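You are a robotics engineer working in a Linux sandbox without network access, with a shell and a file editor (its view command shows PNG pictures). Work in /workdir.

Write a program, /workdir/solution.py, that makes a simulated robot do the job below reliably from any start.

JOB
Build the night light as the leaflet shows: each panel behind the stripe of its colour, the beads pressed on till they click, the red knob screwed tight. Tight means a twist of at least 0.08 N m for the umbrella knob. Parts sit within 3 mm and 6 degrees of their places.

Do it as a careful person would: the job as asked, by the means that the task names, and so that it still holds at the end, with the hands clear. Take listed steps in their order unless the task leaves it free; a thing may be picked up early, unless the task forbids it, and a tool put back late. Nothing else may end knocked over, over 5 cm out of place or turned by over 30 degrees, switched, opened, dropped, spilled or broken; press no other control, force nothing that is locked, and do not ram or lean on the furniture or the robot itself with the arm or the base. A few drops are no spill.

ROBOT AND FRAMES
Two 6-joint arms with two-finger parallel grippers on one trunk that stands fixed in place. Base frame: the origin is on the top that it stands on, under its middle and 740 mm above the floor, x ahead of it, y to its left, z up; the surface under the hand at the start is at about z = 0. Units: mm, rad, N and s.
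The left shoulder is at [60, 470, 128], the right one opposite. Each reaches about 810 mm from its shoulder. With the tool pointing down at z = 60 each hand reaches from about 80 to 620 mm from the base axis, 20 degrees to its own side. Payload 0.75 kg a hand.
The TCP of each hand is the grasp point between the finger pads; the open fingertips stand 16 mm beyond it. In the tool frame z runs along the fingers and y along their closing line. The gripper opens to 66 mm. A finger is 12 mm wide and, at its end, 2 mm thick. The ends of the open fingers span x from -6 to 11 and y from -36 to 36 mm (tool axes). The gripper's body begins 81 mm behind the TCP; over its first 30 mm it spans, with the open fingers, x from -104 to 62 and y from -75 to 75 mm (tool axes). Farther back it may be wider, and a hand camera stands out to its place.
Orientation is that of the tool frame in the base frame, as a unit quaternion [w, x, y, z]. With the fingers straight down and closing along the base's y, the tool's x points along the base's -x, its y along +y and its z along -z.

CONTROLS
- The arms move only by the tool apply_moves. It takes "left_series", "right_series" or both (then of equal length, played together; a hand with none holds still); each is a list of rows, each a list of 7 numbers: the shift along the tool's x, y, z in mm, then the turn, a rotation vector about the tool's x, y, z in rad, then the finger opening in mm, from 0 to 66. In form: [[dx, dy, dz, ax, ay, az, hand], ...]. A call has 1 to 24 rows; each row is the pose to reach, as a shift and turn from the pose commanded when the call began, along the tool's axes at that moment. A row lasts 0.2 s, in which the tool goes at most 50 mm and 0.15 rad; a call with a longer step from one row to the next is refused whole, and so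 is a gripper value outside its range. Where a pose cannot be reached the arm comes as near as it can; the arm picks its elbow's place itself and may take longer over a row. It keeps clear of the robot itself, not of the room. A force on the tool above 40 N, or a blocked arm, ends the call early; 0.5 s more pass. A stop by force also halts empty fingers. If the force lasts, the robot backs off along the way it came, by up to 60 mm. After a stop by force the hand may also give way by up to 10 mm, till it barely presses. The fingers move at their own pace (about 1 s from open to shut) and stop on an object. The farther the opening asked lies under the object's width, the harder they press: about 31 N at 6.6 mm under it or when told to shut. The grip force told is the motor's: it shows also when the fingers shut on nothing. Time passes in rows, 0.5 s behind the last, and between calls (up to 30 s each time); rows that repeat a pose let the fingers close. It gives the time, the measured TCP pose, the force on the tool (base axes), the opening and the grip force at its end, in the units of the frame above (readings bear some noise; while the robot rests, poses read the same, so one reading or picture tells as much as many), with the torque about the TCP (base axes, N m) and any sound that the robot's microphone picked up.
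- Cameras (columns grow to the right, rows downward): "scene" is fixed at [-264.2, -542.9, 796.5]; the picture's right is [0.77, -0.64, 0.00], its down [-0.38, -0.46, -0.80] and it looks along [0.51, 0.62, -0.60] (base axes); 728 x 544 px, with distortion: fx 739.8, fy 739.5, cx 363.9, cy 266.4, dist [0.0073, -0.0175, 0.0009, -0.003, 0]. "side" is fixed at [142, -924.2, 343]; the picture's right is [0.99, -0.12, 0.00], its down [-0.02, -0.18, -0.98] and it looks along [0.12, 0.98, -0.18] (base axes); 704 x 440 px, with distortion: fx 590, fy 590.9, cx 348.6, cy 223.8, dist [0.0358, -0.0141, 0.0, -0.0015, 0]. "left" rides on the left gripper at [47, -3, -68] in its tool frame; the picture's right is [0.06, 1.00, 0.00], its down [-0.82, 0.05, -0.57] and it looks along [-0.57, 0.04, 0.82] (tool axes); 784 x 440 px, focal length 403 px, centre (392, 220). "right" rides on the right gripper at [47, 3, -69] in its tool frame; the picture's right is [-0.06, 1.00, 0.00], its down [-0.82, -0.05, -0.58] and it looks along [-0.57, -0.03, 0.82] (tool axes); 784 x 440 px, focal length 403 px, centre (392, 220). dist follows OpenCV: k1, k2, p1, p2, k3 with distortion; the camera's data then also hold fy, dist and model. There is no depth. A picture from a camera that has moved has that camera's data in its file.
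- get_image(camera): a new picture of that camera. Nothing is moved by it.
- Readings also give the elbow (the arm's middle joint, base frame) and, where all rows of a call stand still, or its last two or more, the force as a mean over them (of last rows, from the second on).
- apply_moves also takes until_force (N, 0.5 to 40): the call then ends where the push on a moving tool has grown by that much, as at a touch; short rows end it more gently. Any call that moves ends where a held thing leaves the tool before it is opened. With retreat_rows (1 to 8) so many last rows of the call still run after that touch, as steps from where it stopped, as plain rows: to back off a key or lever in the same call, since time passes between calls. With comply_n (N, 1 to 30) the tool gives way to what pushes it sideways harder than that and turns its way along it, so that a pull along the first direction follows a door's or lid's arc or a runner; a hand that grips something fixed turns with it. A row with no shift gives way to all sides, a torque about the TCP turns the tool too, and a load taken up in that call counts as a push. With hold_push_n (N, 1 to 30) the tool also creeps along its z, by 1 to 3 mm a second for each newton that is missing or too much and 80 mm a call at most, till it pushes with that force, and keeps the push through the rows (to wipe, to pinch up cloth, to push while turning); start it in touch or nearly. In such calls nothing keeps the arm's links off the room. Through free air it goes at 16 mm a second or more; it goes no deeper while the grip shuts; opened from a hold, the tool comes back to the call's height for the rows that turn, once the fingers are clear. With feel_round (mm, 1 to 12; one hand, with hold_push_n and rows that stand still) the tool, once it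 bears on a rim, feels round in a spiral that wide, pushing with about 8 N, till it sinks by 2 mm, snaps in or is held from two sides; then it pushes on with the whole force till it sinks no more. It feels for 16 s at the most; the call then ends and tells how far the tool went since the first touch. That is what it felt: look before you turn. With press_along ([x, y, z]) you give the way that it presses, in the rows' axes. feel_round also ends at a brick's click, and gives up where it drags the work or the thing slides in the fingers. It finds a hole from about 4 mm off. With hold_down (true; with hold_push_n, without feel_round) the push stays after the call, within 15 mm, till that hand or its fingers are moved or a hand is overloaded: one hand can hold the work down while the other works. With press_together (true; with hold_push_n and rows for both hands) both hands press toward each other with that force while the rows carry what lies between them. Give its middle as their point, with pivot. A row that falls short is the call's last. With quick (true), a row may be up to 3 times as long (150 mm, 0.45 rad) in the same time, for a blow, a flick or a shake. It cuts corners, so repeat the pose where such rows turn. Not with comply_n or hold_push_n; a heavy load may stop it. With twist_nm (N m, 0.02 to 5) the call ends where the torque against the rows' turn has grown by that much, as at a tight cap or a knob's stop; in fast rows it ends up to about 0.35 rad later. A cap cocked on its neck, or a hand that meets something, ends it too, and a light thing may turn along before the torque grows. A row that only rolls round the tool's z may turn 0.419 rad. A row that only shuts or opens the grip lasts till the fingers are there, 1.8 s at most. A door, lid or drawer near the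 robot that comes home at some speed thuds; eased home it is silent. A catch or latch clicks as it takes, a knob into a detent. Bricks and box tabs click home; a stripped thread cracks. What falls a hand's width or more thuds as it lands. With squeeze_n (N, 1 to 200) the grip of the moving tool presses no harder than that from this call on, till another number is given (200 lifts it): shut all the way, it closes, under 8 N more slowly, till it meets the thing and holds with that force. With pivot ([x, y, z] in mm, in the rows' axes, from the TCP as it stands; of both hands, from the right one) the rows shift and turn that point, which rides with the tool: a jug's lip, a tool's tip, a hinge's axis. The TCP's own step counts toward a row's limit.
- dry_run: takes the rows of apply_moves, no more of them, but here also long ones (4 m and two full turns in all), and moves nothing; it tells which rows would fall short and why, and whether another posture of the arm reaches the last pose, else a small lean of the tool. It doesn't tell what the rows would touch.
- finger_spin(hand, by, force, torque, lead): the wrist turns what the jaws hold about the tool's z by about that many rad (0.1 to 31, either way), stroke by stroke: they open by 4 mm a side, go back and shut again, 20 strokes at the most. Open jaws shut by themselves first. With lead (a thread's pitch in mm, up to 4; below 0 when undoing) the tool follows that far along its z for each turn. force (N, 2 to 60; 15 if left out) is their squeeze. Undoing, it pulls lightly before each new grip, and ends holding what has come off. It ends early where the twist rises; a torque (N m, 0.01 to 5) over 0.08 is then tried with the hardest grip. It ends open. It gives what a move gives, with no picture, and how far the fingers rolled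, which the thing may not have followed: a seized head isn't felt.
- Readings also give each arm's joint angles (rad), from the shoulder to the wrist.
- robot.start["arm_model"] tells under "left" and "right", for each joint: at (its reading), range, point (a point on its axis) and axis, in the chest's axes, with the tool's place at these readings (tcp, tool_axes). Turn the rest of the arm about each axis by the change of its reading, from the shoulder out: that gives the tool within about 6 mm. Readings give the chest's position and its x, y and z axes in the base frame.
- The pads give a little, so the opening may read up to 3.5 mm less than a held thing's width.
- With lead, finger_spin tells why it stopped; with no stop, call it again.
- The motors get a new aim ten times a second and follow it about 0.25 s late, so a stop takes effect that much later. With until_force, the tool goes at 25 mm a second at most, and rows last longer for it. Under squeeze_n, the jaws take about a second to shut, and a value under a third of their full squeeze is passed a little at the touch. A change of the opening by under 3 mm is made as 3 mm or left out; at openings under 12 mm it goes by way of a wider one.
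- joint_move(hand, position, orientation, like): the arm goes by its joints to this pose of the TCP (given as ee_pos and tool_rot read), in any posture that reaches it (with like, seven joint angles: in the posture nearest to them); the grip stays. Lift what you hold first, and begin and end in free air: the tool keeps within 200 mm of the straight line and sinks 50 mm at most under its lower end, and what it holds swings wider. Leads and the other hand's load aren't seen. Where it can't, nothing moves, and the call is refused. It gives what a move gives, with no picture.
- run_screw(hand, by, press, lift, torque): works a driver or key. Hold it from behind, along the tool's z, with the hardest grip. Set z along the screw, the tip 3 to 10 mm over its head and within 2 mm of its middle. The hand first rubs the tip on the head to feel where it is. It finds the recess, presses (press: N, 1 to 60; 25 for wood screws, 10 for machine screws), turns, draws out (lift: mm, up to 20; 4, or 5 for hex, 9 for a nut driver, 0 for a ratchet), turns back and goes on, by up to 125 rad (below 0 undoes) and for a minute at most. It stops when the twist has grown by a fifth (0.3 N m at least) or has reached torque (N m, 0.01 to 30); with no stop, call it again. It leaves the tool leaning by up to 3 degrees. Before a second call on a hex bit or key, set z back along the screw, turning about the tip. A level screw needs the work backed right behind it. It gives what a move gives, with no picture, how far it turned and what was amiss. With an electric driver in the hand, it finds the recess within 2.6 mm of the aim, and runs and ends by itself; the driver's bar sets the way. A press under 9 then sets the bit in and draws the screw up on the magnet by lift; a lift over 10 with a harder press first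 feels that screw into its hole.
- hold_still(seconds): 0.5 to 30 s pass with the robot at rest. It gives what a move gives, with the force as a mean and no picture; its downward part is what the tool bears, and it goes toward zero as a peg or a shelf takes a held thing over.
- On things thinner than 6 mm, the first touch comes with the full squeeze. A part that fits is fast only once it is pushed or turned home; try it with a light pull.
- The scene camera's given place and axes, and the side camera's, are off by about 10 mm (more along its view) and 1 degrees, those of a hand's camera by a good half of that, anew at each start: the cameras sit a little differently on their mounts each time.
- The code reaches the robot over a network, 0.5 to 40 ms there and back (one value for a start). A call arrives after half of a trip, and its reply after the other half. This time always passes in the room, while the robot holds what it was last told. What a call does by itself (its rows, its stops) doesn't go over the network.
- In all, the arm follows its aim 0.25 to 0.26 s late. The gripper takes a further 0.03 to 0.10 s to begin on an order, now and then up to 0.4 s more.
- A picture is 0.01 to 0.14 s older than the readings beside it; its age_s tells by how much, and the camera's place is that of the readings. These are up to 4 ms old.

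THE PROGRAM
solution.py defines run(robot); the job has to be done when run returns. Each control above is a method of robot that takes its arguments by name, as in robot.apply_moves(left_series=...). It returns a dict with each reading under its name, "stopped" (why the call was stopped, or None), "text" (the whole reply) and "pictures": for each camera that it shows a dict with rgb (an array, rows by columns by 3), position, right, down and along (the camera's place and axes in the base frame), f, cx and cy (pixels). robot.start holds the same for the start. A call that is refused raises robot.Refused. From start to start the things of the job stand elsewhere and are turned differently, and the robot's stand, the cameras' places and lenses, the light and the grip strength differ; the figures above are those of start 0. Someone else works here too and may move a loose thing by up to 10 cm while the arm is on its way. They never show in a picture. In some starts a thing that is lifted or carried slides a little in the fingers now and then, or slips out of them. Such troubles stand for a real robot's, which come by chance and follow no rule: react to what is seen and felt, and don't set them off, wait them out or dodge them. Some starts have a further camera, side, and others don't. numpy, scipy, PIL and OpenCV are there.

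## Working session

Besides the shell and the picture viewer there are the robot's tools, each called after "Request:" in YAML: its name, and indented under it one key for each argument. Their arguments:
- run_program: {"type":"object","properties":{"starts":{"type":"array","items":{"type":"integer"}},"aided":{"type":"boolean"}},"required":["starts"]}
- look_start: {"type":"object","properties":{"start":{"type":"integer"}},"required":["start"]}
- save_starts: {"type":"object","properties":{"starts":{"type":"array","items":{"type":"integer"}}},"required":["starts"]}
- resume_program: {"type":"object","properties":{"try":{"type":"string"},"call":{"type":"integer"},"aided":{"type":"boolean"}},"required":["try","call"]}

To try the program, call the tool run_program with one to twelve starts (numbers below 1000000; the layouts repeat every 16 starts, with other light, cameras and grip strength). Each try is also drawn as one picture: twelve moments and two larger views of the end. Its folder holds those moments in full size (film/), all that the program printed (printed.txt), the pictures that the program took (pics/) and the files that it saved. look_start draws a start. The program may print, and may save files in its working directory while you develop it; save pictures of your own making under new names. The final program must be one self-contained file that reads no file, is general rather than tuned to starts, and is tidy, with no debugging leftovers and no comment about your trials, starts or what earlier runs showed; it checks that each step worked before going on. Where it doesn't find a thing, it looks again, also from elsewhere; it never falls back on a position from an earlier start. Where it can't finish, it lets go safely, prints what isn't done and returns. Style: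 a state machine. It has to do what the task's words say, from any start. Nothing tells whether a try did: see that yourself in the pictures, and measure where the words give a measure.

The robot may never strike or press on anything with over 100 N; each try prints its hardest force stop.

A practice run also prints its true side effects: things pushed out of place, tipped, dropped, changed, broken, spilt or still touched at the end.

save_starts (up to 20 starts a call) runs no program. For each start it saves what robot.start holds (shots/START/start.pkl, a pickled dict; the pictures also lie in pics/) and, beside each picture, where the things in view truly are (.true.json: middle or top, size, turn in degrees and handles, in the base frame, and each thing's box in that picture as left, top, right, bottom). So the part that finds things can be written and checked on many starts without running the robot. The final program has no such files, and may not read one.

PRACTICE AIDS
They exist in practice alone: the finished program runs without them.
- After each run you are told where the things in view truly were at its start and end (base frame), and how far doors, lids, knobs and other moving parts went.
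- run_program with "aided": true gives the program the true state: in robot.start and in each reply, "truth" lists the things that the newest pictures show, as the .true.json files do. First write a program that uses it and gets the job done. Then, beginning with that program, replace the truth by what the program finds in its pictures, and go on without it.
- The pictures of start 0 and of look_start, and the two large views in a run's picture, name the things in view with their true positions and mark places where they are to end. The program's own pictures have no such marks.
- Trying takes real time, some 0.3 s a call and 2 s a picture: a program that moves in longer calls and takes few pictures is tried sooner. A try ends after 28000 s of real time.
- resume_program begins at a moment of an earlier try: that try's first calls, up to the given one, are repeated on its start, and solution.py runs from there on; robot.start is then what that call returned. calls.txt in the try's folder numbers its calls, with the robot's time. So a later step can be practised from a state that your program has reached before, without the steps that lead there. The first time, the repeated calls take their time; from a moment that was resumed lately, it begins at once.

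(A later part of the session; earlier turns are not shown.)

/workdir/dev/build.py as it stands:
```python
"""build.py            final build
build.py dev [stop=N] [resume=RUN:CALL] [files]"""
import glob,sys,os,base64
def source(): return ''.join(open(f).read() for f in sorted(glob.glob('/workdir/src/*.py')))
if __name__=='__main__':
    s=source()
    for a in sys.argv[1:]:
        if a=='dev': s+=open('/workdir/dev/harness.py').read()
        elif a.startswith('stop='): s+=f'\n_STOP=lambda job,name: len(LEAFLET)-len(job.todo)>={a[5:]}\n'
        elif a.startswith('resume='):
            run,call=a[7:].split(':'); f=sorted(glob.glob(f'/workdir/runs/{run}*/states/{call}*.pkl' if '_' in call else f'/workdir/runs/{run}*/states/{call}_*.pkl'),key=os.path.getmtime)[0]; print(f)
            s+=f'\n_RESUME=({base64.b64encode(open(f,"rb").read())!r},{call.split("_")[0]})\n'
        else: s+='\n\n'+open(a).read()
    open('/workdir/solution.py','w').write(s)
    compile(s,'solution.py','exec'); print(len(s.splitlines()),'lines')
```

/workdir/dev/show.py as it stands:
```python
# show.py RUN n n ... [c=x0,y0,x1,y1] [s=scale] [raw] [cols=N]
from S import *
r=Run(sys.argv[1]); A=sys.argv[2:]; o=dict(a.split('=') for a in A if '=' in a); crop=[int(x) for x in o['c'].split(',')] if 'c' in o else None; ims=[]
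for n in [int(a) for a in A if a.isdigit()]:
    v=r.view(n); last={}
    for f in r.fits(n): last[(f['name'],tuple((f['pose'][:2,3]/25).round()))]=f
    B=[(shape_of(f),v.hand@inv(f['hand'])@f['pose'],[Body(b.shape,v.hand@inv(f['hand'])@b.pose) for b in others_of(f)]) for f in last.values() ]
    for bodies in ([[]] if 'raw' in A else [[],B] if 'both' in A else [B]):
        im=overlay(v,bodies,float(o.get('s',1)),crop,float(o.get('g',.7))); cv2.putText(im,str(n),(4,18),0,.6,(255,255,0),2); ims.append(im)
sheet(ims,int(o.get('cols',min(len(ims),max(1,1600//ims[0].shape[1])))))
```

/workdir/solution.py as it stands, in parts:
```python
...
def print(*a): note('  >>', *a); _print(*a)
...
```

```bash
cd /workdir/dev && sed -n 318,334p ../runs/042_start142/calls.txt | cut -c1-260; python3 show.py 042_start142 324 326 332 raw cols=2; cat ../src/25_parts.py
```

```text
318 343.8 s get_image
319 345.3 s apply_moves
320 345.3 s get_image
321 346.3 s apply_moves
322 346.3 s get_image
323 347.5 s apply_moves
324 347.5 s get_image
325 349.1 s apply_moves
326 349.1 s get_image
327 352.6 s apply_moves
328 353.4 s apply_moves
329 354.6 s apply_moves
330 357.4 s apply_moves
331 358.2 s joint_move
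332 358.2 s get_image
333 362.6 s apply_moves
334 363.3 s joint_move


# ------------------------------------------------------------------- parts

WOOD = np.array([220, 175, 120.0])
DARKER, LIGHTER = (-1, -1, -1), (1, 1, 1)
STRIPES = {'blue': (60, 100, 200), 'green': (80, 165, 70), 'yellow': (228, 200, 60), 'pink': (235, 150, 185)}
PLATE_TOP, POCKET_DEPTH = 18.0, 12.0
CORNER = 42.0
POST_TOP, PIN_TOP = 90.0, 107.0
ROOF_THICKNESS, BOSS_TOP, STUD_TOP = 6.0, 21.0, 30.0


def make_plate():
    """The base; its frame is on the top face, with x toward the blue stripe."""
    shape = Shape()
    for k, colour in enumerate(STRIPES.values()):
        turn = upright((0, 0, 0), k * QUARTER)
        shape.line(*carry(turn, [(60, -52, -0.9), (60, 52, -0.9)]), (Z, Z), turn[:3, 0], LIGHTER, Shape.MARK, 3)
        shape.mark(carry(turn, rectangle(49, -28, 57, 28, 0.15)), np.log(colour / WOOD), 2)
        shape.mark(carry(turn, rectangle(35.8, 35.8, 48.2, 48.2, -1)), DARKER, 2)
    return shape.mark(ring(20.65, 0, 48), DARKER)


def make_post():
    """Its frame is on the shoulder above the tenon."""
    shape = Shape()
    rib = np.vstack([box((2.43, 2.43, 0), (9.12, 9.12, 89.07)), rectangle(3.37, 3.37, 8.18, 8.18, POST_TOP)])
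    for corners in four_times(rib):
        shape.solid(corners, crease=30 * DEG)
    shape.solid(box((-4.3, -4.3, 0), (4.3, 4.3, 89)))
    shape.solid(turned((3.05, 89), (3.05, 104), (1.4, PIN_TOP + 0.1), sides=20))
    return shape.solid(np.vstack([box((-6, -6, -11), (6, 6, 0)), rectangle(-5, -5, 5, 5, -12)])).done()


def make_panel():
    """Seen edge on, only its short edges tell how it hangs; so they count several times."""
    foot = rectangle(-33.45, -2.05, 33.45, 2.05, 0)
    shape = Shape().solid(np.vstack([box((-36.45, -2.05, 3), (36.45, 2.05, 89)), foot]))
    shape.edges = np.repeat(shape.edges, np.where(np.abs(shape.edges[:, 4]) > 0.9, 5, 1), 0)
    return shape


def make_light():
    shape = Shape().solid(turned((17, 0), (19, 2), (19, 26.4), (17, 28.4)))
    return shape.solid(turned((5.5, 28.4), (6.4, 33), (3, 41)), tone=(0.6, 0.4, -1)).done()


def make_roof():
    shape = Shape().solid(np.vstack([ring(6.5, z, centre=corner) for corner in grid([-53.5, 53.5], [-53.5, 53.5])
                                     for z in (0, ROOF_THICKNESS)]))
    for corner in grid([-CORNER, CORNER], [-CORNER, CORNER]):
        shape.mark(ring(3.75, ROOF_THICKNESS, 16, corner), DARKER)
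    shape.solid(turned((12, ROOF_THICKNESS), (12, BOSS_TOP - 1), (11, BOSS_TOP)))
    shape.solid(turned((2.9, BOSS_TOP), (2.9, 29), (1.8, STUD_TOP), sides=16), tone=(-1, 0, 1)).done()
    return shape.band(ring(12.05, ROOF_THICKNESS + 0.05), DARKER).band(ring(12, BOSS_TOP - 1.05), LIGHTER)


def make_bead():
    shape = Shape((-1, 0.2, 0.2)).solid(turned((7.95, 0), (7.95, 12.4), (7.63, 14), (4.1, 17.45)))
    return shape.mark(ring(4.1, 17.45, 16), (0, 0, 0))


def make_knob():
    """Its frame has the corners of the umbrella on its axes."""
    canopy = turned((23, 10), (22, 18), (16, 25), (6, 29), sides=8)
    shape = Shape((1, -0.5, -0.5)).solid(canopy, crease=25 * DEG).solid(turned((10, 0), (10, 10)))
    return shape.solid(turned((1.6, 29), (1.6, 35), sides=12), tone=(0, 0, 0)).done()


PLATE = make_plate()


def block(half_x, half_y, low, high):
    return Shape().solid(box((-half_x, -half_y, low), (half_x, half_y, high)), False)


JIG = block(73, 73, -18, -9).solid(box((-60, -60, -9), (60, 60, -1.8)), False)
POST_RACK, PANEL_RACK = block(26, 26, -16, -0.7), block(49, 22, -3, 9)
TRUNK = Shape().solid(turned((55, 0), (55, 110)), False).solid(turned((32, 110), (32, 600)), False)
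ARM_FOOT = Shape().solid(turned((105, 0), (105, 14)), False).solid(turned((65, 14), (65, 170)), False)


@dataclasses.dataclass(eq=False)
class Kind:
    """A kind of part, and how it is found, held and fitted."""

    name: str
    shape: Shape
    signs: list             # points at which it shows a colour, or must not show it
    width: float            # between the fingers
    pinch: tuple            # where the pads take it
    entry: float            # how far above its seat it first meets it
    leeway: float = 0.8     # how far off to the side it may then be
    perch: float = 0.0      # how far above its seat it stays till it is pressed or screwed home
    level: float = 0.0      # the height of its seat over the base
    period: float = 0.0     # the turn after which it looks the same; 0 if it is round
    flats: tuple = ()       # the turns of the hand that put the pads on faces; any if empty
    tilt: float = 0.0       # how far the hand may lean in taking it
    rest: float = 0.0       # the height of its frame where it waits
    rack: Shape = None      # the piece of rack that it waits in

    @property
    def radius(self):
        return norm(self.shape.corners[:, :2]).max()

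    @property
    def top(self):
        return self.shape.corners[:, 2].max()


POST = Kind('post', make_post(),
            [(np.vstack([ring(6, 88, 4), ring(4, 70, 4), [(0, 0, 98)]]), 'timber', True),
             (np.vstack([ring(5, 20, 4), ring(5, 45, 4)]), 'timber', True),
             (np.vstack([ring(20, 100, 8), ring(6, 122, 3)]), 'wood', False)],
            width=18, pinch=(0, 0, 50), entry=12, period=QUARTER, flats=np.arange(4) * QUARTER,
            rest=16, rack=POST_RACK)
PANELS = [Kind(f'{colour} panel', make_panel(),
               [(grid(span(30, 15), [0], [68, 76, 84]), colour, True), (grid([-43, 43], [0], [84]), colour, False),
                (grid(span(30, 30), [0], [99]), colour, False)],
               width=4, pinch=(-16, 0, 70), entry=POST_TOP, period=np.pi, flats=(0, np.pi),
               rest=3, rack=PANEL_RACK) for colour in STRIPES]
LIGHT = Kind('light', make_light(), [(ring(2.5, 34, 4), 'flame', True), (ring(14, 27, 8), 'pale', True)],
             width=38, pinch=(0, 0, 21), entry=POCKET_DEPTH, leeway=1.3, level=-POCKET_DEPTH, tilt=20 * DEG)
ROOF = Kind('roof', make_roof(),
            [(np.vstack(four_times(grid([53], [-53, -25, 0, 25], [6]))), 'wood', True), (ring(25, 6, 8), 'wood', True),
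             (np.vstack(four_times(grid([70], [-45, 0, 45], [0]))), 'wood', False)],
            width=24, pinch=(0, 0, 15), entry=PIN_TOP - POST_TOP, leeway=1.2,
            level=POST_TOP, period=QUARTER, tilt=50 * DEG)
BEAD = Kind('bead', make_bead(), [(ring(4, 9, 6), 'teal', True), (ring(19, 9, 8), 'teal', False)],
            width=16, pinch=(0, 0, 12), entry=PIN_TOP - POST_TOP - ROOF_THICKNESS, leeway=1.1, perch=1.3,
            level=POST_TOP + ROOF_THICKNESS, tilt=40 * DEG)
KNOB = Kind('knob', make_knob(), [(ring(16, 18, 8), 'red', True), (ring(34, 18, 8), 'red', False)],
            width=42.5, pinch=(-3.5, 0, 13), entry=STUD_TOP - BOSS_TOP, leeway=1.0, perch=6.0,
            level=POST_TOP + BOSS_TOP, period=np.pi / 4, flats=(np.arange(8) + 0.5) * np.pi / 4, tilt=40 * DEG)

OPEN = 66.0
PADS = pose((3.5, 0, 9))
TIPS = pose((3.7, 0, 14.75))
CAMERA_PLACE = np.array([47.0, -3.0, -69.0])


def make_finger(side):
    """One finger in the tool's frame, with the jaws shut."""
    flip = np.array([1.0, side, 1.0])
    shape = Shape()
    shape.solid(flip * np.vstack([rectangle(-1.3, 0, 8.8, 1.7, 14.75), rectangle(-17.6, 4.4, 17.3, 21.5, -30)]), False)
    shape.solid(flip * np.vstack([rectangle(-17.6, 4.4, 17.3, 21.5, -30), rectangle(-26, 5, 20, 27, -37),
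                                  rectangle(-31, 6, 29, 28, -49), rectangle(-27, 6, 30, 28, -81)]), False)
    for start, end, out in (((8.76, -0.07, 14.75), (-1.33, -0.07, 14.75), -Y),
                            ((8.58, 1.72, 14.75), (14.41, 14.98, -15), X + Y),
                            ((-1.33, -0.07, 14.75), (-17.57, 4.42, -30), -X - Y)):
        eye = unit(CAMERA_PLACE)
        shape.line(flip * start, flip * end, (eye, eye), unit(flip * out), DARKER, Shape.MARK, 1.5)
    return shape


FINGERS = {side: make_finger(side) for side in (-1, 1)}
PALM = np.vstack([grid(np.linspace(-104, 62, 30), span(75, 5), [-81]), grid(np.linspace(35, 70, 8), span(20, 5), [-55]),
                  turned((45, -120), (45, -160), (45, -200), sides=24)])


def fingers_at(hand, gap):
    return [Body(shape, hand @ pose(Y * side * gap / 2)) for side, shape in FINGERS.items()]


def finger_outline(gap):
    """The edges of both fingers that the hand's camera sees."""
    shape = Shape()
    for finger, frame in fingers_at(np.eye(4), gap):
        shape.edges = np.vstack([shape.edges, finger.edges + np.r_[frame[:3, 3], np.zeros(16)]])
    return shape
```

View /workdir/v/a.png

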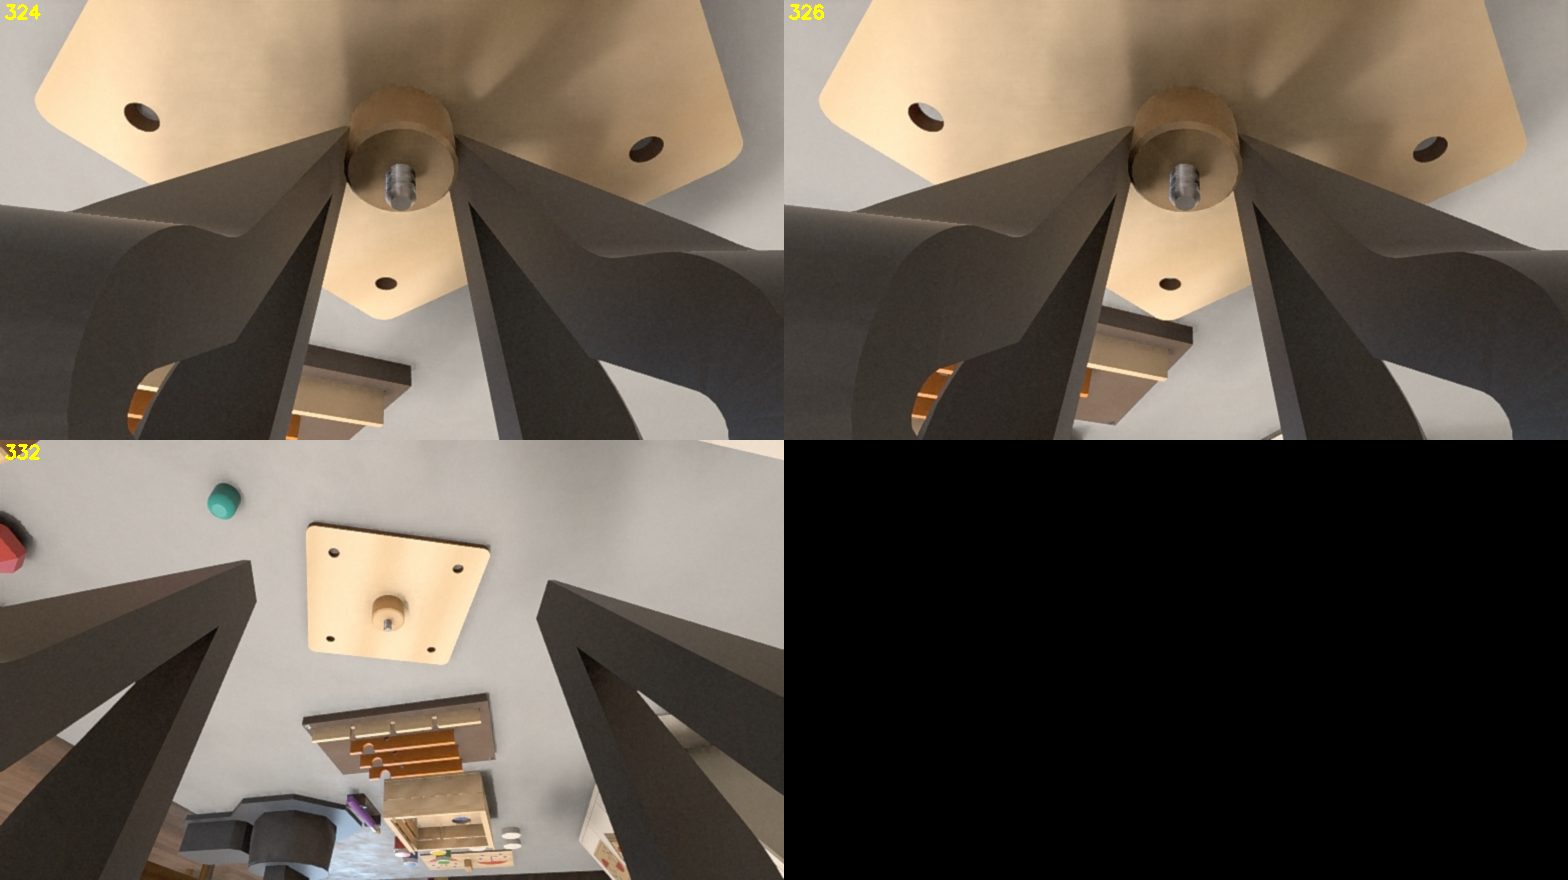

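```bash
cd /workdir && python3 dev/build.py && awk 'length>120' solution.py | wc -l && python3 - <<'E'
import ast,re
src=open('solution.py').read()
t=ast.parse(src)
names=[]
for n in ast.walk(t):
    if isinstance(n,(ast.FunctionDef,ast.ClassDef)): names.append(n.name)
for n in t.body:
    if isinstance(n,ast.Assign):
        for x in ast.walk(n.targets[0]):
            if isinstance(x,ast.Name): names.append(x.id)
    if isinstance(n,(ast.Import,ast.ImportFrom)):
        for a in n.names: names.append((a.asname or a.name).split('.')[0])
for nm in sorted(set(names)):
    if len(re.findall(r'\b'+re.escape(nm)+r'\b',src))<2: print('unused',nm)
print(re.findall(r'open\(|pickle|imwrite|truth|trace|start \d+|trial',src))
E
sed -n 1,40p solution.py; cp solution.py keep/solution_043.py
```

```text
1985 lines
0
unused run
['trace']
"""Builds the night light with the left arm: light, posts, panels, roof, beads and knob, in the leaflet's order.

The arm's readings are some degrees off, so the program first calibrates arm and hand camera on views of the
night light's base. Parts are then found by colour and placed by fitting their edges in the hand camera's
pictures: on the table, between the fingers, and in their seats. The state machine is the class Job, at the end.
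Lengths are in mm and angles in rad; a pose is a 4 x 4 matrix in the base frame unless said otherwise.
"""
import collections
import contextlib
import copy
import dataclasses
import functools
import heapq
import itertools
import re

import cv2
import numpy as np
from scipy.spatial import ConvexHull
from scipy.spatial.transform import Rotation

# ---------------------------------------------------------------- geometry

X, Y, Z = np.eye(3)
DEG = np.pi / 180
QUARTER = np.pi / 2


def rot(vector):
    return cv2.Rodrigues(np.asarray(vector, float))[0]


def pose(place=(0, 0, 0), turn=(0, 0, 0)):
    """A 4 x 4 pose from a place and a rotation vector or matrix."""
    result = np.eye(4)
    result[:3, :3] = turn if np.ndim(turn) == 2 else rot(turn)
    result[:3, 3] = place
    return result
```

```bash
cd /workdir && grep -n "trace" solution.py
```

```text
73:    turn = np.arccos(np.clip((np.trace(one[:3, :3].T @ other[:3, :3]) - 1) / 2, -1, 1))
```

Request:
run_program:
  starts: [143,144,145,146,147,148,149,150,151,152,153,154]

```text
start 143: the program ran to its end; ended at 746 s after 628 calls; force stops 0; side effects: none; picture: runs/043_start143/film.png
truly, at the start (base frame, mm): battery light middle [131.0, 175.0, 21.0], turned -53.0 degrees; corner post middle [222.0, 315.0, 64.0], turned -90.0 degrees; corner post middle [274.0, 315.0, 64.0], turned -90.0 degrees; corner post middle [326.0, 315.0, 64.0], turned -90.0 degrees; corner post middle [378.0, 315.0, 64.0], turned -90.0 degrees; side panel middle [321.0, 410.0, 48.0], turned -90.0 degrees; side panel middle [237.0, 410.0, 48.0], turned -90.0 degrees; side panel middle [363.0, 410.0, 48.0], turned -90.0 degrees; side panel middle [279.0, 410.0, 48.0], turned -90.0 degrees; roof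 plate middle [365.0, -27.0, 15.0], turned 67.0 degrees; cap bead middle [158.0, 304.0, 9.0], turned -77.0 degrees; cap bead middle [186.0, 249.0, 9.0], turned -109.0 degrees; cap bead middle [202.0, 165.0, 9.0], turned -96.0 degrees; cap bead middle [263.0, 81.0, 9.0], turned 7.0 degrees; umbrella knob middle [193.0, 65.0, 18.0], turned 151.0 degrees; night light base middle [300.0, 185.0, 9.0], turned -90.0 degrees
truly, at the end (base frame, mm): battery light middle [299.0, 185.0, 26.0], turned -25.0 degrees; corner post middle [343.0, 226.0, 66.0], turned -91.0 degrees; corner post middle [259.0, 228.0, 66.0], turned -89.0 degrees; corner post middle [258.0, 143.0, 66.0], turned -90.0 degrees; corner post middle [342.0, 142.0, 66.0], turned -90.0 degrees; side panel middle [302.0, 227.0, 63.0], turned -1.0 degrees; side panel middle [300.0, 143.0, 63.0], turned 0.0 degrees; side panel middle [258.0, 186.0, 63.0], turned -91.0 degrees; roof plate middle [300.0, 185.0, 123.0], turned 0.0 degrees; cap bead middle [343.0, 226.0, 123.0], turned -47.0 degrees; cap bead middle [259.0, 228.0, 123.0], turned -32.0 degrees; cap bead middle [342.0, 142.0, 123.0], turned -97.0 degrees; cap bead middle [258.0, 143.0, 123.0], turned 22.0 degrees; umbrella knob middle [300.0, 185.0, 147.0], turned -166.0 degrees; paint case middle [310.0, -445.0, 26.0], turned -90.0 degrees; night light base middle [300.0, 185.0, 9.0], turned -91.0 degrees
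roof, bring: the move was stopped (stopped in row 1 (left hand): the held thing left the tool; the commanded pose is now the measured one)
The night light is built.

start 144: the program ran to its end; ended at 691 s after 611 calls; force stops 0; side effects: none; picture: runs/043_start144/film.png
truly, at the start (base frame, mm): battery light middle [147.0, 48.0, 21.0], turned -29.0 degrees; corner post middle [222.0, 315.0, 64.0], turned -90.0 degrees; corner post middle [274.0, 315.0, 64.0], turned -90.0 degrees; corner post middle [326.0, 315.0, 64.0], turned -90.0 degrees; corner post middle [378.0, 315.0, 64.0], turned -90.0 degrees; side panel middle [321.0, 410.0, 48.0], turned -90.0 degrees; side panel middle [237.0, 410.0, 48.0], turned -90.0 degrees; side panel middle [363.0, 410.0, 48.0], turned -90.0 degrees; side panel middle [279.0, 410.0, 48.0], turned -90.0 degrees; roof plate middle [434.0, -50.0, 15.0], turned 43.0 degrees; cap bead middle [99.0, 237.0, 9.0], turned -3.0 degrees; cap bead middle [157.0, 247.0, 9.0], turned -117.0 degrees; cap bead middle [152.0, 171.0, 9.0], turned -55.0 degrees; cap bead middle [269.0, 21.0, 9.0], turned -111.0 degrees; umbrella knob middle [258.0, -86.0, 18.0], turned -98.0 degrees; paint case middle [310.0, -445.0, 26.0], turned -90.0 degrees
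truly, at the end (base frame, mm): battery light middle [299.0, 186.0, 26.0], turned -2.0 degrees; corner post middle [342.0, 227.0, 66.0], turned -91.0 degrees; corner post middle [258.0, 228.0, 66.0], turned -91.0 degrees; corner post middle [257.0, 144.0, 66.0], turned -90.0 degrees; corner post middle [341.0, 143.0, 66.0], turned -90.0 degrees; side panel middle [342.0, 186.0, 63.0], turned 89.0 degrees; side panel middle [300.0, 228.0, 63.0], turned -1.0 degrees; side panel middle [299.0, 143.0, 63.0], turned -1.0 degrees; side panel middle [258.0, 186.0, 63.0], turned -91.0 degrees; roof plate middle [300.0, 186.0, 123.0], turned 90.0 degrees; cap bead middle [258.0, 228.0, 123.0], turned 26.0 degrees; cap bead middle [342.0, 143.0, 123.0], turned -102.0 degrees; cap bead middle [257.0, 144.0, 123.0], turned -40.0 degrees; cap bead middle [342.0, 227.0, 123.0], turned -96.0 degrees; umbrella knob middle [300.0, 186.0, 147.0], turned -76.0 degrees; paint case middle [310.0, -445.0, 26.0], turned -90.0 degrees
The night light is built.

start 145: the program ran to its end; ended at 656 s after 572 calls; force stops 0; side effects: none; picture: runs/043_start145/film.png
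truly, at the start (base frame, mm): battery light middle [105.0, 133.0, 21.0], turned 27.0 degrees; corner post middle [222.0, 315.0, 64.0], turned -90.0 degrees; corner post middle [274.0, 315.0, 64.0], turned -90.0 degrees; corner post middle [326.0, 315.0, 64.0], turned -90.0 degrees; corner post middle [378.0, 315.0, 64.0], turned -90.0 degrees; side panel middle [321.0, 410.0, 48.0], turned -90.0 degrees; side panel middle [237.0, 410.0, 48.0], turned -90.0 degrees; side panel middle [363.0, 410.0, 48.0], turned -90.0 degrees; side panel middle [279.0, 410.0, 48.0], turned -90.0 degrees; roof plate middle [386.0, -17.0, 15.0], turned 90.0 degrees; cap bead middle [155.0, 296.0, 9.0], turned -121.0 degrees; cap bead middle [178.0, 250.0, 9.0], turned 36.0 degrees; cap bead middle [182.0, 87.0, 9.0], turned -100.0 degrees; cap bead middle [165.0, 202.0, 9.0], turned 27.0 degrees; umbrella knob middle [161.0, -38.0, 18.0], turned -102.0 degrees; paint case middle [310.0, -445.0, 26.0], turned -90.0 degrees
truly, at the end (base frame, mm): battery light middle [300.0, 185.0, 26.0], turned 70.0 degrees; corner post middle [343.0, 226.0, 66.0], turned -91.0 degrees; corner post middle [257.0, 144.0, 66.0], turned -90.0 degrees; corner post middle [341.0, 142.0, 66.0], turned -91.0 degrees; side panel middle [342.0, 184.0, 63.0], turned 88.0 degrees; side panel middle [301.0, 227.0, 63.0], turned -1.0 degrees; side panel middle [299.0, 143.0, 63.0], turned -2.0 degrees; side panel middle [258.0, 186.0, 63.0], turned -91.0 degrees; roof plate middle [300.0, 185.0, 123.0], turned 89.0 degrees; cap bead middle [343.0, 226.0, 123.0], turned -93.0 degrees; cap bead middle [341.0, 142.0, 123.0], turned 110.0 degrees; cap bead middle [259.0, 228.0, 123.0], turned -72.0 degrees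; cap bead middle [257.0, 144.0, 123.0], turned 87.0 degrees; umbrella knob middle [300.0, 185.0, 147.0], turned -76.0 degrees; paint case middle [310.0, -445.0, 26.0], turned -90.0 degrees; leaflet middle [619.0, -465.0, 133.0], turned -90.0 degrees
The night light is built.

start 146: the program ran to its end; ended at 668 s after 566 calls; force stops 0; side effects: none; picture: runs/043_start146/film.png
truly, at the start (base frame, mm): battery light middle [209.0, 111.0, 21.0], turned 148.0 degrees; corner post middle [222.0, 365.0, 64.0], turned -90.0 degrees; corner post middle [274.0, 365.0, 64.0], turned -90.0 degrees; corner post middle [326.0, 365.0, 64.0], turned -90.0 degrees; corner post middle [378.0, 365.0, 64.0], turned -90.0 degrees; side panel middle [321.0, 460.0, 48.0], turned -90.0 degrees; side panel middle [237.0, 460.0, 48.0], turned -90.0 degrees; side panel middle [363.0, 460.0, 48.0], turned -90.0 degrees; side panel middle [279.0, 460.0, 48.0], turned -90.0 degrees; roof plate middle [350.0, 13.0, 15.0], turned 24.0 degrees; cap bead middle [127.0, 343.0, 9.0], turned 121.0 degrees; cap bead middle [196.0, 266.0, 9.0], turned -102.0 degrees; cap bead middle [145.0, 197.0, 9.0], turned -96.0 degrees; cap bead middle [140.0, 259.0, 9.0], turned 72.0 degrees; umbrella knob middle [136.0, 40.0, 18.0], turned -103.0 degrees; paint case middle [310.0, -395.0, 26.0], turned -90.0 degrees
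truly, at the end (base frame, mm): battery light middle [300.0, 235.0, 26.0], turned 178.0 degrees; corner post middle [258.0, 278.0, 66.0], turned -90.0 degrees; corner post middle [257.0, 194.0, 66.0], turned -180.0 degrees; corner post middle [342.0, 193.0, 66.0], turned -90.0 degrees; side panel middle [342.0, 235.0, 63.0], turned -90.0 degrees; side panel middle [300.0, 277.0, 63.0], turned 0.0 degrees; side panel middle [300.0, 193.0, 63.0], turned 180.0 degrees; side panel middle [258.0, 236.0, 63.0], turned -90.0 degrees; roof plate middle [300.0, 236.0, 123.0], turned -1.0 degrees; cap bead middle [257.0, 194.0, 123.0], turned 137.0 degrees; cap bead middle [342.0, 193.0, 123.0], turned -87.0 degrees; cap bead middle [342.0, 277.0, 123.0], turned -53.0 degrees; cap bead middle [258.0, 278.0, 123.0], turned 101.0 degrees; umbrella knob middle [300.0, 236.0, 147.0], turned -62.0 degrees; paint case middle [310.0, -395.0, 26.0], turned -90.0 degrees; night light base middle [300.0, 235.0, 9.0], turned -91.0 degrees
The night light is built.

start 147: the program ran to its end; ended at 690 s after 592 calls; force stops 0; side effects: none; picture: runs/043_start147/film.png
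truly, at the start (base frame, mm): battery light middle [137.0, 156.0, 21.0], turned -86.0 degrees; corner post middle [222.0, 315.0, 64.0], turned -90.0 degrees; corner post middle [274.0, 315.0, 64.0], turned -90.0 degrees; corner post middle [326.0, 315.0, 64.0], turned -90.0 degrees; corner post middle [378.0, 315.0, 64.0], turned -90.0 degrees; side panel middle [321.0, 410.0, 48.0], turned -90.0 degrees; side panel middle [237.0, 410.0, 48.0], turned -90.0 degrees; side panel middle [363.0, 410.0, 48.0], turned -90.0 degrees; side panel middle [279.0, 410.0, 48.0], turned -90.0 degrees; roof plate middle [360.0, -39.0, 15.0], turned -38.0 degrees; cap bead middle [138.0, 293.0, 9.0], turned 159.0 degrees; cap bead middle [176.0, 253.0, 9.0], turned -82.0 degrees; cap bead middle [183.0, 148.0, 9.0], turned -63.0 degrees; cap bead middle [184.0, 105.0, 9.0], turned -95.0 degrees; umbrella knob middle [223.0, 37.0, 18.0], turned -109.0 degrees; paint case middle [310.0, -445.0, 26.0], turned -90.0 degrees
truly, at the end (base frame, mm): battery light middle [300.0, 185.0, 26.0], turned -59.0 degrees; corner post middle [342.0, 227.0, 66.0], turned -91.0 degrees; corner post middle [259.0, 228.0, 66.0], turned -90.0 degrees; corner post middle [258.0, 143.0, 66.0], turned -91.0 degrees; corner post middle [342.0, 143.0, 66.0], turned -91.0 degrees; side panel middle [342.0, 185.0, 63.0], turned 90.0 degrees; side panel middle [301.0, 227.0, 63.0], turned -1.0 degrees; side panel middle [300.0, 143.0, 63.0], turned 0.0 degrees; side panel middle [258.0, 186.0, 63.0], turned -90.0 degrees; roof plate middle [300.0, 185.0, 123.0], turned 0.0 degrees; cap bead middle [342.0, 227.0, 123.0], turned -172.0 degrees; cap bead middle [259.0, 228.0, 123.0], turned 8.0 degrees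; cap bead middle [342.0, 143.0, 123.0], turned -3.0 degrees; cap bead middle [258.0, 143.0, 123.0], turned -82.0 degrees; umbrella knob middle [300.0, 185.0, 147.0], turned -90.0 degrees; paint case middle [310.0, -445.0, 26.0], turned -90.0 degrees
The night light is built.

start 148: the program ran to its end; ended at 674 s after 599 calls; force stops 0; side effects: none; picture: runs/043_start148/film.png
truly, at the start (base frame, mm): battery light middle [107.0, 82.0, 21.0], turned -42.0 degrees; corner post middle [222.0, 315.0, 64.0], turned -90.0 degrees; corner post middle [274.0, 315.0, 64.0], turned -90.0 degrees; corner post middle [326.0, 315.0, 64.0], turned -90.0 degrees; corner post middle [378.0, 315.0, 64.0], turned -90.0 degrees; side panel middle [321.0, 410.0, 48.0], turned -90.0 degrees; side panel middle [237.0, 410.0, 48.0], turned -90.0 degrees; side panel middle [363.0, 410.0, 48.0], turned -90.0 degrees; side panel middle [279.0, 410.0, 48.0], turned -90.0 degrees; roof plate middle [355.0, -53.0, 15.0], turned -103.0 degrees; cap bead middle [162.0, 251.0, 9.0], turned -113.0 degrees; cap bead middle [152.0, 144.0, 9.0], turned 88.0 degrees; cap bead middle [293.0, 78.0, 9.0], turned -87.0 degrees; cap bead middle [177.0, 61.0, 9.0], turned -84.0 degrees; umbrella knob middle [208.0, 6.0, 18.0], turned -100.0 degrees; paint case middle [310.0, -445.0, 26.0], turned -90.0 degrees
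truly, at the end (base frame, mm): battery light middle [299.0, 185.0, 26.0], turned -60.0 degrees; corner post middle [343.0, 226.0, 66.0], turned -91.0 degrees; corner post middle [259.0, 228.0, 66.0], turned -89.0 degrees; corner post middle [257.0, 144.0, 66.0], turned -91.0 degrees; corner post middle [341.0, 142.0, 66.0], turned -91.0 degrees; side panel middle [342.0, 184.0, 63.0], turned 89.0 degrees; side panel middle [301.0, 227.0, 63.0], turned -1.0 degrees; side panel middle [299.0, 143.0, 63.0], turned -1.0 degrees; side panel middle [258.0, 186.0, 63.0], turned -91.0 degrees; roof plate middle [300.0, 185.0, 123.0], turned -90.0 degrees; cap bead middle [257.0, 144.0, 123.0], turned -39.0 degrees; cap bead middle [259.0, 228.0, 123.0], turned 119.0 degrees; cap bead middle [341.0, 142.0, 123.0], turned -87.0 degrees; cap bead middle [343.0, 226.0, 123.0], turned -56.0 degrees; umbrella knob middle [300.0, 185.0, 147.0], turned -75.0 degrees; paint case middle [310.0, -445.0, 26.0], turned -90.0 degrees
The night light is built.

start 149: the program ran to its end; ended at 689 s after 634 calls; force stops 0; side effects: none; picture: runs/043_start149/film.png
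truly, at the start (base frame, mm): battery light middle [142.0, 75.0, 21.0], turned -85.0 degrees; corner post middle [222.0, 315.0, 64.0], turned -90.0 degrees; corner post middle [274.0, 315.0, 64.0], turned -90.0 degrees; corner post middle [326.0, 315.0, 64.0], turned -90.0 degrees; corner post middle [378.0, 315.0, 64.0], turned -90.0 degrees; side panel middle [321.0, 410.0, 48.0], turned -90.0 degrees; side panel middle [237.0, 410.0, 48.0], turned -90.0 degrees; side panel middle [363.0, 410.0, 48.0], turned -90.0 degrees; side panel middle [279.0, 410.0, 48.0], turned -90.0 degrees; roof plate middle [476.0, -53.0, 15.0], turned -103.0 degrees; cap bead middle [138.0, 249.0, 9.0], turned -83.0 degrees; cap bead middle [177.0, 236.0, 9.0], turned -61.0 degrees; cap bead middle [148.0, 165.0, 9.0], turned 156.0 degrees; cap bead middle [268.0, 71.0, 9.0], turned -82.0 degrees; umbrella knob middle [225.0, -12.0, 18.0], turned 126.0 degrees; paint case middle [310.0, -445.0, 26.0], turned -90.0 degrees
truly, at the end (base frame, mm): battery light middle [300.0, 185.0, 26.0], turned -56.0 degrees; corner post middle [343.0, 227.0, 66.0], turned -91.0 degrees; corner post middle [259.0, 228.0, 66.0], turned -91.0 degrees; corner post middle [257.0, 144.0, 66.0], turned -90.0 degrees; corner post middle [341.0, 143.0, 66.0], turned -91.0 degrees; side panel middle [342.0, 185.0, 63.0], turned -91.0 degrees; side panel middle [301.0, 227.0, 63.0], turned 0.0 degrees; side panel middle [299.0, 143.0, 63.0], turned 0.0 degrees; side panel middle [258.0, 186.0, 63.0], turned -91.0 degrees; roof plate middle [300.0, 185.0, 123.0], turned -90.0 degrees; cap bead middle [259.0, 228.0, 123.0], turned -54.0 degrees; cap bead middle [341.0, 143.0, 123.0], turned 13.0 degrees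; cap bead middle [343.0, 227.0, 123.0], turned -176.0 degrees; cap bead middle [257.0, 144.0, 123.0], turned -82.0 degrees; umbrella knob middle [300.0, 185.0, 147.0], turned 149.0 degrees; paint case middle [310.0, -445.0, 26.0], turned -90.0 degrees
The night light is built.

start 150: the program ran to its end; ended at 699 s after 601 calls; force stops 0; side effects: none; picture: runs/043_start150/film.png
truly, at the start (base frame, mm): battery light middle [135.0, 112.0, 21.0], turned -79.0 degrees; corner post middle [222.0, 315.0, 64.0], turned -90.0 degrees; corner post middle [274.0, 315.0, 64.0], turned -90.0 degrees; corner post middle [326.0, 315.0, 64.0], turned -90.0 degrees; corner post middle [378.0, 315.0, 64.0], turned -90.0 degrees; side panel middle [321.0, 410.0, 48.0], turned -90.0 degrees; side panel middle [237.0, 410.0, 48.0], turned -90.0 degrees; side panel middle [363.0, 410.0, 48.0], turned -90.0 degrees; side panel middle [279.0, 410.0, 48.0], turned -90.0 degrees; roof plate middle [313.0, -85.0, 15.0], turned -80.0 degrees; cap bead middle [139.0, 195.0, 9.0], turned 108.0 degrees; cap bead middle [157.0, 231.0, 9.0], turned 12.0 degrees; cap bead middle [294.0, 48.0, 9.0], turned -105.0 degrees; cap bead middle [205.0, 39.0, 9.0], turned -70.0 degrees; umbrella knob middle [144.0, 32.0, 18.0], turned 157.0 degrees; night light base middle [300.0, 185.0, 9.0], turned -90.0 degrees
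truly, at the end (base frame, mm): battery light middle [300.0, 184.0, 26.0], turned -49.0 degrees; corner post middle [343.0, 226.0, 66.0], turned -91.0 degrees; corner post middle [259.0, 228.0, 66.0], turned -91.0 degrees; corner post middle [257.0, 144.0, 66.0], turned -90.0 degrees; corner post middle [341.0, 142.0, 66.0], turned -91.0 degrees; side panel middle [342.0, 184.0, 63.0], turned 90.0 degrees; side panel middle [301.0, 227.0, 63.0], turned -1.0 degrees; side panel middle [300.0, 143.0, 63.0], turned 179.0 degrees; side panel middle [258.0, 186.0, 63.0], turned -91.0 degrees; roof plate middle [301.0, 185.0, 123.0], turned -91.0 degrees; cap bead middle [343.0, 226.0, 123.0], turned 136.0 degrees; cap bead middle [342.0, 142.0, 123.0], turned 88.0 degrees; cap bead middle [257.0, 144.0, 123.0], turned -105.0 degrees; cap bead middle [259.0, 228.0, 123.0], turned -57.0 degrees; umbrella knob middle [301.0, 185.0, 147.0], turned -167.0 degrees; paint case middle [310.0, -445.0, 26.0], turned -90.0 degrees
The night light is built.

start 151: the program ran to its end; ended at 724 s after 626 calls; force stops 0; side effects: none; picture: runs/043_start151/film.png
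truly, at the start (base frame, mm): battery light middle [125.0, 131.0, 21.0], turned -89.0 degrees; corner post middle [222.0, 315.0, 64.0], turned -90.0 degrees; corner post middle [274.0, 315.0, 64.0], turned -90.0 degrees; corner post middle [326.0, 315.0, 64.0], turned -90.0 degrees; corner post middle [378.0, 315.0, 64.0], turned -90.0 degrees; side panel middle [321.0, 410.0, 48.0], turned -90.0 degrees; side panel middle [237.0, 410.0, 48.0], turned -90.0 degrees; side panel middle [363.0, 410.0, 48.0], turned -90.0 degrees; side panel middle [279.0, 410.0, 48.0], turned -90.0 degrees; roof plate middle [446.0, -35.0, 15.0], turned -154.0 degrees; cap bead middle [188.0, 392.0, 9.0], turned 152.0 degrees; cap bead middle [149.0, 198.0, 9.0], turned -128.0 degrees; cap bead middle [159.0, 254.0, 9.0], turned -93.0 degrees; cap bead middle [268.0, 15.0, 9.0], turned -110.0 degrees; umbrella knob middle [130.0, 54.0, 18.0], turned -81.0 degrees; night light base middle [300.0, 185.0, 9.0], turned -90.0 degrees
truly, at the end (base frame, mm): battery light middle [299.0, 186.0, 26.0], turned -58.0 degrees; corner post middle [342.0, 227.0, 66.0], turned -90.0 degrees; corner post middle [258.0, 228.0, 66.0], turned -90.0 degrees; corner post middle [257.0, 144.0, 66.0], turned -89.0 degrees; corner post middle [342.0, 143.0, 66.0], turned -90.0 degrees; side panel middle [342.0, 186.0, 63.0], turned 90.0 degrees; side panel middle [300.0, 228.0, 63.0], turned 180.0 degrees; side panel middle [300.0, 144.0, 63.0], turned 0.0 degrees; side panel middle [258.0, 186.0, 63.0], turned -90.0 degrees; roof plate middle [300.0, 185.0, 123.0], turned 180.0 degrees; cap bead middle [342.0, 143.0, 123.0], turned 128.0 degrees; cap bead middle [258.0, 228.0, 123.0], turned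 -99.0 degrees; cap bead middle [257.0, 144.0, 123.0], turned -78.0 degrees; cap bead middle [342.0, 227.0, 123.0], turned -80.0 degrees; umbrella knob middle [300.0, 185.0, 147.0], turned -60.0 degrees; paint case middle [310.0, -445.0, 26.0], turned -90.0 degrees
green panel, insert: the part has shifted in the fingers
green panel, recover: the part has shifted in the fingers
bead, take: the part is not between the fingers
The night light is built.

start 152: the program ran to its end; ended at 691 s after 587 calls; force stops 0; side effects: none; picture: runs/043_start152/film.png
truly, at the start (base frame, mm): battery light middle [153.0, 63.0, 21.0], turned -114.0 degrees; corner post middle [222.0, 315.0, 64.0], turned -90.0 degrees; corner post middle [274.0, 315.0, 64.0], turned -90.0 degrees; corner post middle [326.0, 315.0, 64.0], turned -90.0 degrees; corner post middle [378.0, 315.0, 64.0], turned -90.0 degrees; side panel middle [321.0, 410.0, 48.0], turned -90.0 degrees; side panel middle [237.0, 410.0, 48.0], turned -90.0 degrees; side panel middle [363.0, 410.0, 48.0], turned -90.0 degrees; side panel middle [279.0, 410.0, 48.0], turned -90.0 degrees; roof plate middle [470.0, -54.0, 15.0], turned -176.0 degrees; cap bead middle [86.0, 279.0, 9.0], turned 115.0 degrees; cap bead middle [162.0, 242.0, 9.0], turned -73.0 degrees; cap bead middle [162.0, 176.0, 9.0], turned -123.0 degrees; cap bead middle [263.0, 10.0, 9.0], turned 86.0 degrees; umbrella knob middle [217.0, -48.0, 18.0], turned -70.0 degrees; paint case middle [310.0, -445.0, 26.0], turned -90.0 degrees
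truly, at the end (base frame, mm): battery light middle [300.0, 184.0, 26.0], turned -84.0 degrees; corner post middle [343.0, 226.0, 66.0], turned -89.0 degrees; corner post middle [259.0, 228.0, 66.0], turned -91.0 degrees; corner post middle [257.0, 144.0, 66.0], turned -90.0 degrees; corner post middle [342.0, 142.0, 66.0], turned -90.0 degrees; side panel middle [342.0, 184.0, 63.0], turned 89.0 degrees; side panel middle [301.0, 227.0, 63.0], turned -1.0 degrees; side panel middle [300.0, 143.0, 63.0], turned -1.0 degrees; side panel middle [258.0, 186.0, 63.0], turned -91.0 degrees; roof plate middle [300.0, 185.0, 123.0], turned 180.0 degrees; cap bead middle [259.0, 228.0, 123.0], turned 144.0 degrees; cap bead middle [342.0, 142.0, 123.0], turned 17.0 degrees; cap bead middle [257.0, 144.0, 123.0], turned -48.0 degrees; cap bead middle [343.0, 227.0, 123.0], turned 116.0 degrees; umbrella knob middle [300.0, 185.0, 147.0], turned -45.0 degrees; paint case middle [310.0, -445.0, 26.0], turned -90.0 degrees
The night light is built.

start 153: the program ran to its end; ended at 728 s after 613 calls; force stops 0; side effects: none; picture: runs/043_start153/film.png
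truly, at the start (base frame, mm): battery light middle [232.0, 54.0, 21.0], turned -83.0 degrees; corner post middle [222.0, 315.0, 64.0], turned -90.0 degrees; corner post middle [274.0, 315.0, 64.0], turned -90.0 degrees; corner post middle [326.0, 315.0, 64.0], turned -90.0 degrees; corner post middle [378.0, 315.0, 64.0], turned -90.0 degrees; side panel middle [321.0, 410.0, 48.0], turned -90.0 degrees; side panel middle [237.0, 410.0, 48.0], turned -90.0 degrees; side panel middle [363.0, 410.0, 48.0], turned -90.0 degrees; side panel middle [279.0, 410.0, 48.0], turned -90.0 degrees; roof plate middle [376.0, -70.0, 15.0], turned 37.0 degrees; cap bead middle [110.0, 193.0, 9.0], turned 155.0 degrees; cap bead middle [167.0, 225.0, 9.0], turned -86.0 degrees; cap bead middle [198.0, 262.0, 9.0], turned -104.0 degrees; cap bead middle [185.0, 110.0, 9.0], turned -64.0 degrees; umbrella knob middle [141.0, 42.0, 18.0], turned -126.0 degrees; paint case middle [310.0, -445.0, 26.0], turned -90.0 degrees
truly, at the end (base frame, mm): battery light middle [301.0, 185.0, 26.0], turned -68.0 degrees; corner post middle [343.0, 226.0, 66.0], turned -91.0 degrees; corner post middle [259.0, 228.0, 66.0], turned -91.0 degrees; corner post middle [257.0, 144.0, 66.0], turned -89.0 degrees; corner post middle [342.0, 143.0, 66.0], turned -90.0 degrees; side panel middle [342.0, 185.0, 63.0], turned -90.0 degrees; side panel middle [301.0, 227.0, 63.0], turned -1.0 degrees; side panel middle [300.0, 143.0, 63.0], turned -1.0 degrees; side panel middle [258.0, 186.0, 63.0], turned -90.0 degrees; roof plate middle [300.0, 185.0, 123.0], turned 90.0 degrees; cap bead middle [343.0, 226.0, 123.0], turned -178.0 degrees; cap bead middle [259.0, 228.0, 123.0], turned -12.0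 degrees; cap bead middle [342.0, 142.0, 123.0], turned -74.0 degrees; cap bead middle [257.0, 144.0, 123.0], turned -19.0 degrees; umbrella knob middle [300.0, 185.0, 147.0], turned -105.0 degrees; paint case middle [310.0, -445.0, 26.0], turned -90.0 degrees
bead, take: the part is not in the fingers
The night light is built.

start 154: the program ran to its end; ended at 663 s after 573 calls; force stops 0; side effects: none; picture: runs/043_start154/film.png
truly, at the start (base frame, mm): battery light middle [124.0, 168.0, 21.0], turned -108.0 degrees; corner post middle [222.0, 315.0, 64.0], turned -90.0 degrees; corner post middle [274.0, 315.0, 64.0], turned -90.0 degrees; corner post middle [326.0, 315.0, 64.0], turned -90.0 degrees; corner post middle [378.0, 315.0, 64.0], turned -90.0 degrees; side panel middle [321.0, 410.0, 48.0], turned -90.0 degrees; side panel middle [237.0, 410.0, 48.0], turned -90.0 degrees; side panel middle [363.0, 410.0, 48.0], turned -90.0 degrees; side panel middle [279.0, 410.0, 48.0], turned -90.0 degrees; roof plate middle [360.0, -44.0, 15.0], turned -160.0 degrees; cap bead middle [115.0, 260.0, 9.0], turned -126.0 degrees; cap bead middle [173.0, 252.0, 9.0], turned -101.0 degrees; cap bead middle [137.0, 222.0, 9.0], turned 76.0 degrees; cap bead middle [170.0, 90.0, 9.0], turned -79.0 degrees; umbrella knob middle [211.0, -13.0, 18.0], turned -95.0 degrees; paint case middle [310.0, -445.0, 26.0], turned -90.0 degrees
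truly, at the end (base frame, mm): battery light middle [301.0, 185.0, 26.0], turned -81.0 degrees; corner post middle [343.0, 226.0, 66.0], turned -91.0 degrees; corner post middle [259.0, 228.0, 66.0], turned -91.0 degrees; corner post middle [257.0, 144.0, 66.0], turned -90.0 degrees; corner post middle [342.0, 143.0, 66.0], turned -90.0 degrees; side panel middle [342.0, 185.0, 63.0], turned -90.0 degrees; side panel middle [301.0, 227.0, 63.0], turned -1.0 degrees; side panel middle [300.0, 143.0, 63.0], turned -1.0 degrees; side panel middle [258.0, 186.0, 63.0], turned -91.0 degrees; roof plate middle [300.0, 186.0, 123.0], turned 179.0 degrees; cap bead middle [343.0, 226.0, 123.0], turned -97.0 degrees; cap bead middle [342.0, 143.0, 123.0], turned -12.0 degrees; cap bead middle [259.0, 228.0, 123.0], turned 106.0 degrees; cap bead middle [257.0, 144.0, 123.0], turned -48.0 degrees; umbrella knob middle [300.0, 186.0, 147.0], turned -60.0 degrees; paint case middle [310.0, -445.0, 26.0], turned -90.0 degrees
The night light is built.
```

```bash
cd /workdir && ls runs/043_start143 runs/043_start143/film; ls runs/043_start143/pics | head -5; grep -c . runs/043_start143/calls.txt; cat dev/show.py | head -50; cat dev/mont.py | head -30
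```

```text
runs/043_start143:
calls.txt
film
film.png
pics
printed.txt
solution.py

runs/043_start143/film:
00_0s.png
01_28s.png
02_74s.png
03_115s.png
04_144s.png
05_186s.png
06_231s.png
07_297s.png
08_369s.png
09_506s.png
10_624s.png
11_746s.png
000_left.json
000_left.png
000_right.json
000_right.png
000_scene.json
628
# show.py RUN n n ... [c=x0,y0,x1,y1] [s=scale] [raw] [cols=N]
from S import *
r=Run(sys.argv[1]); A=sys.argv[2:]; o=dict(a.split('=') for a in A if '=' in a); crop=[int(x) for x in o['c'].split(',')] if 'c' in o else None; ims=[]
for n in [int(a) for a in A if a.isdigit()]:
    v=r.view(n); last={}
    for f in r.fits(n): last[(f['name'],tuple((f['pose'][:2,3]/25).round()))]=f
    B=[(shape_of(f),v.hand@inv(f['hand'])@f['pose'],[Body(b.shape,v.hand@inv(f['hand'])@b.pose) for b in others_of(f)]) for f in last.values() ]
    for bodies in ([[]] if 'raw' in A else [[],B] if 'both' in A else [B]):
        im=overlay(v,bodies,float(o.get('s',1)),crop,float(o.get('g',.7))); cv2.putText(im,str(n),(4,18),0,.6,(255,255,0),2); ims.append(im)
sheet(ims,int(o.get('cols',min(len(ims),max(1,1600//ims[0].shape[1])))))
import pickle, cv2, numpy as np, sys
ims=[]
for s in range(20):
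    d=pickle.load(open(f'shots/{s}/start.pkl','rb'))
    im=d['pictures']['scene']['rgb'][:,:,::-1].copy()
    print(s, list(d['pictures']), im.shape, d['pictures']['scene']['position'], d['pictures']['scene']['along'], d['pictures']['scene']['f'], d['pictures']['left']['f'], d['pictures']['left']['rgb'].shape, d['left_ee_pos'], d['right_ee_pos'], d['chest position'])
    im=cv2.resize(im,(728,544))
    cv2.putText(im,str(s),(10,40),0,1.4,(0,255,255),3)
    ims.append(im)
for k in range(5):
    a=ims[4*k:4*k+4]
    cv2.imwrite(f'v/m{k}.png',np.vstack([np.hstack(a[:2]),np.hstack(a[2:])]))
```

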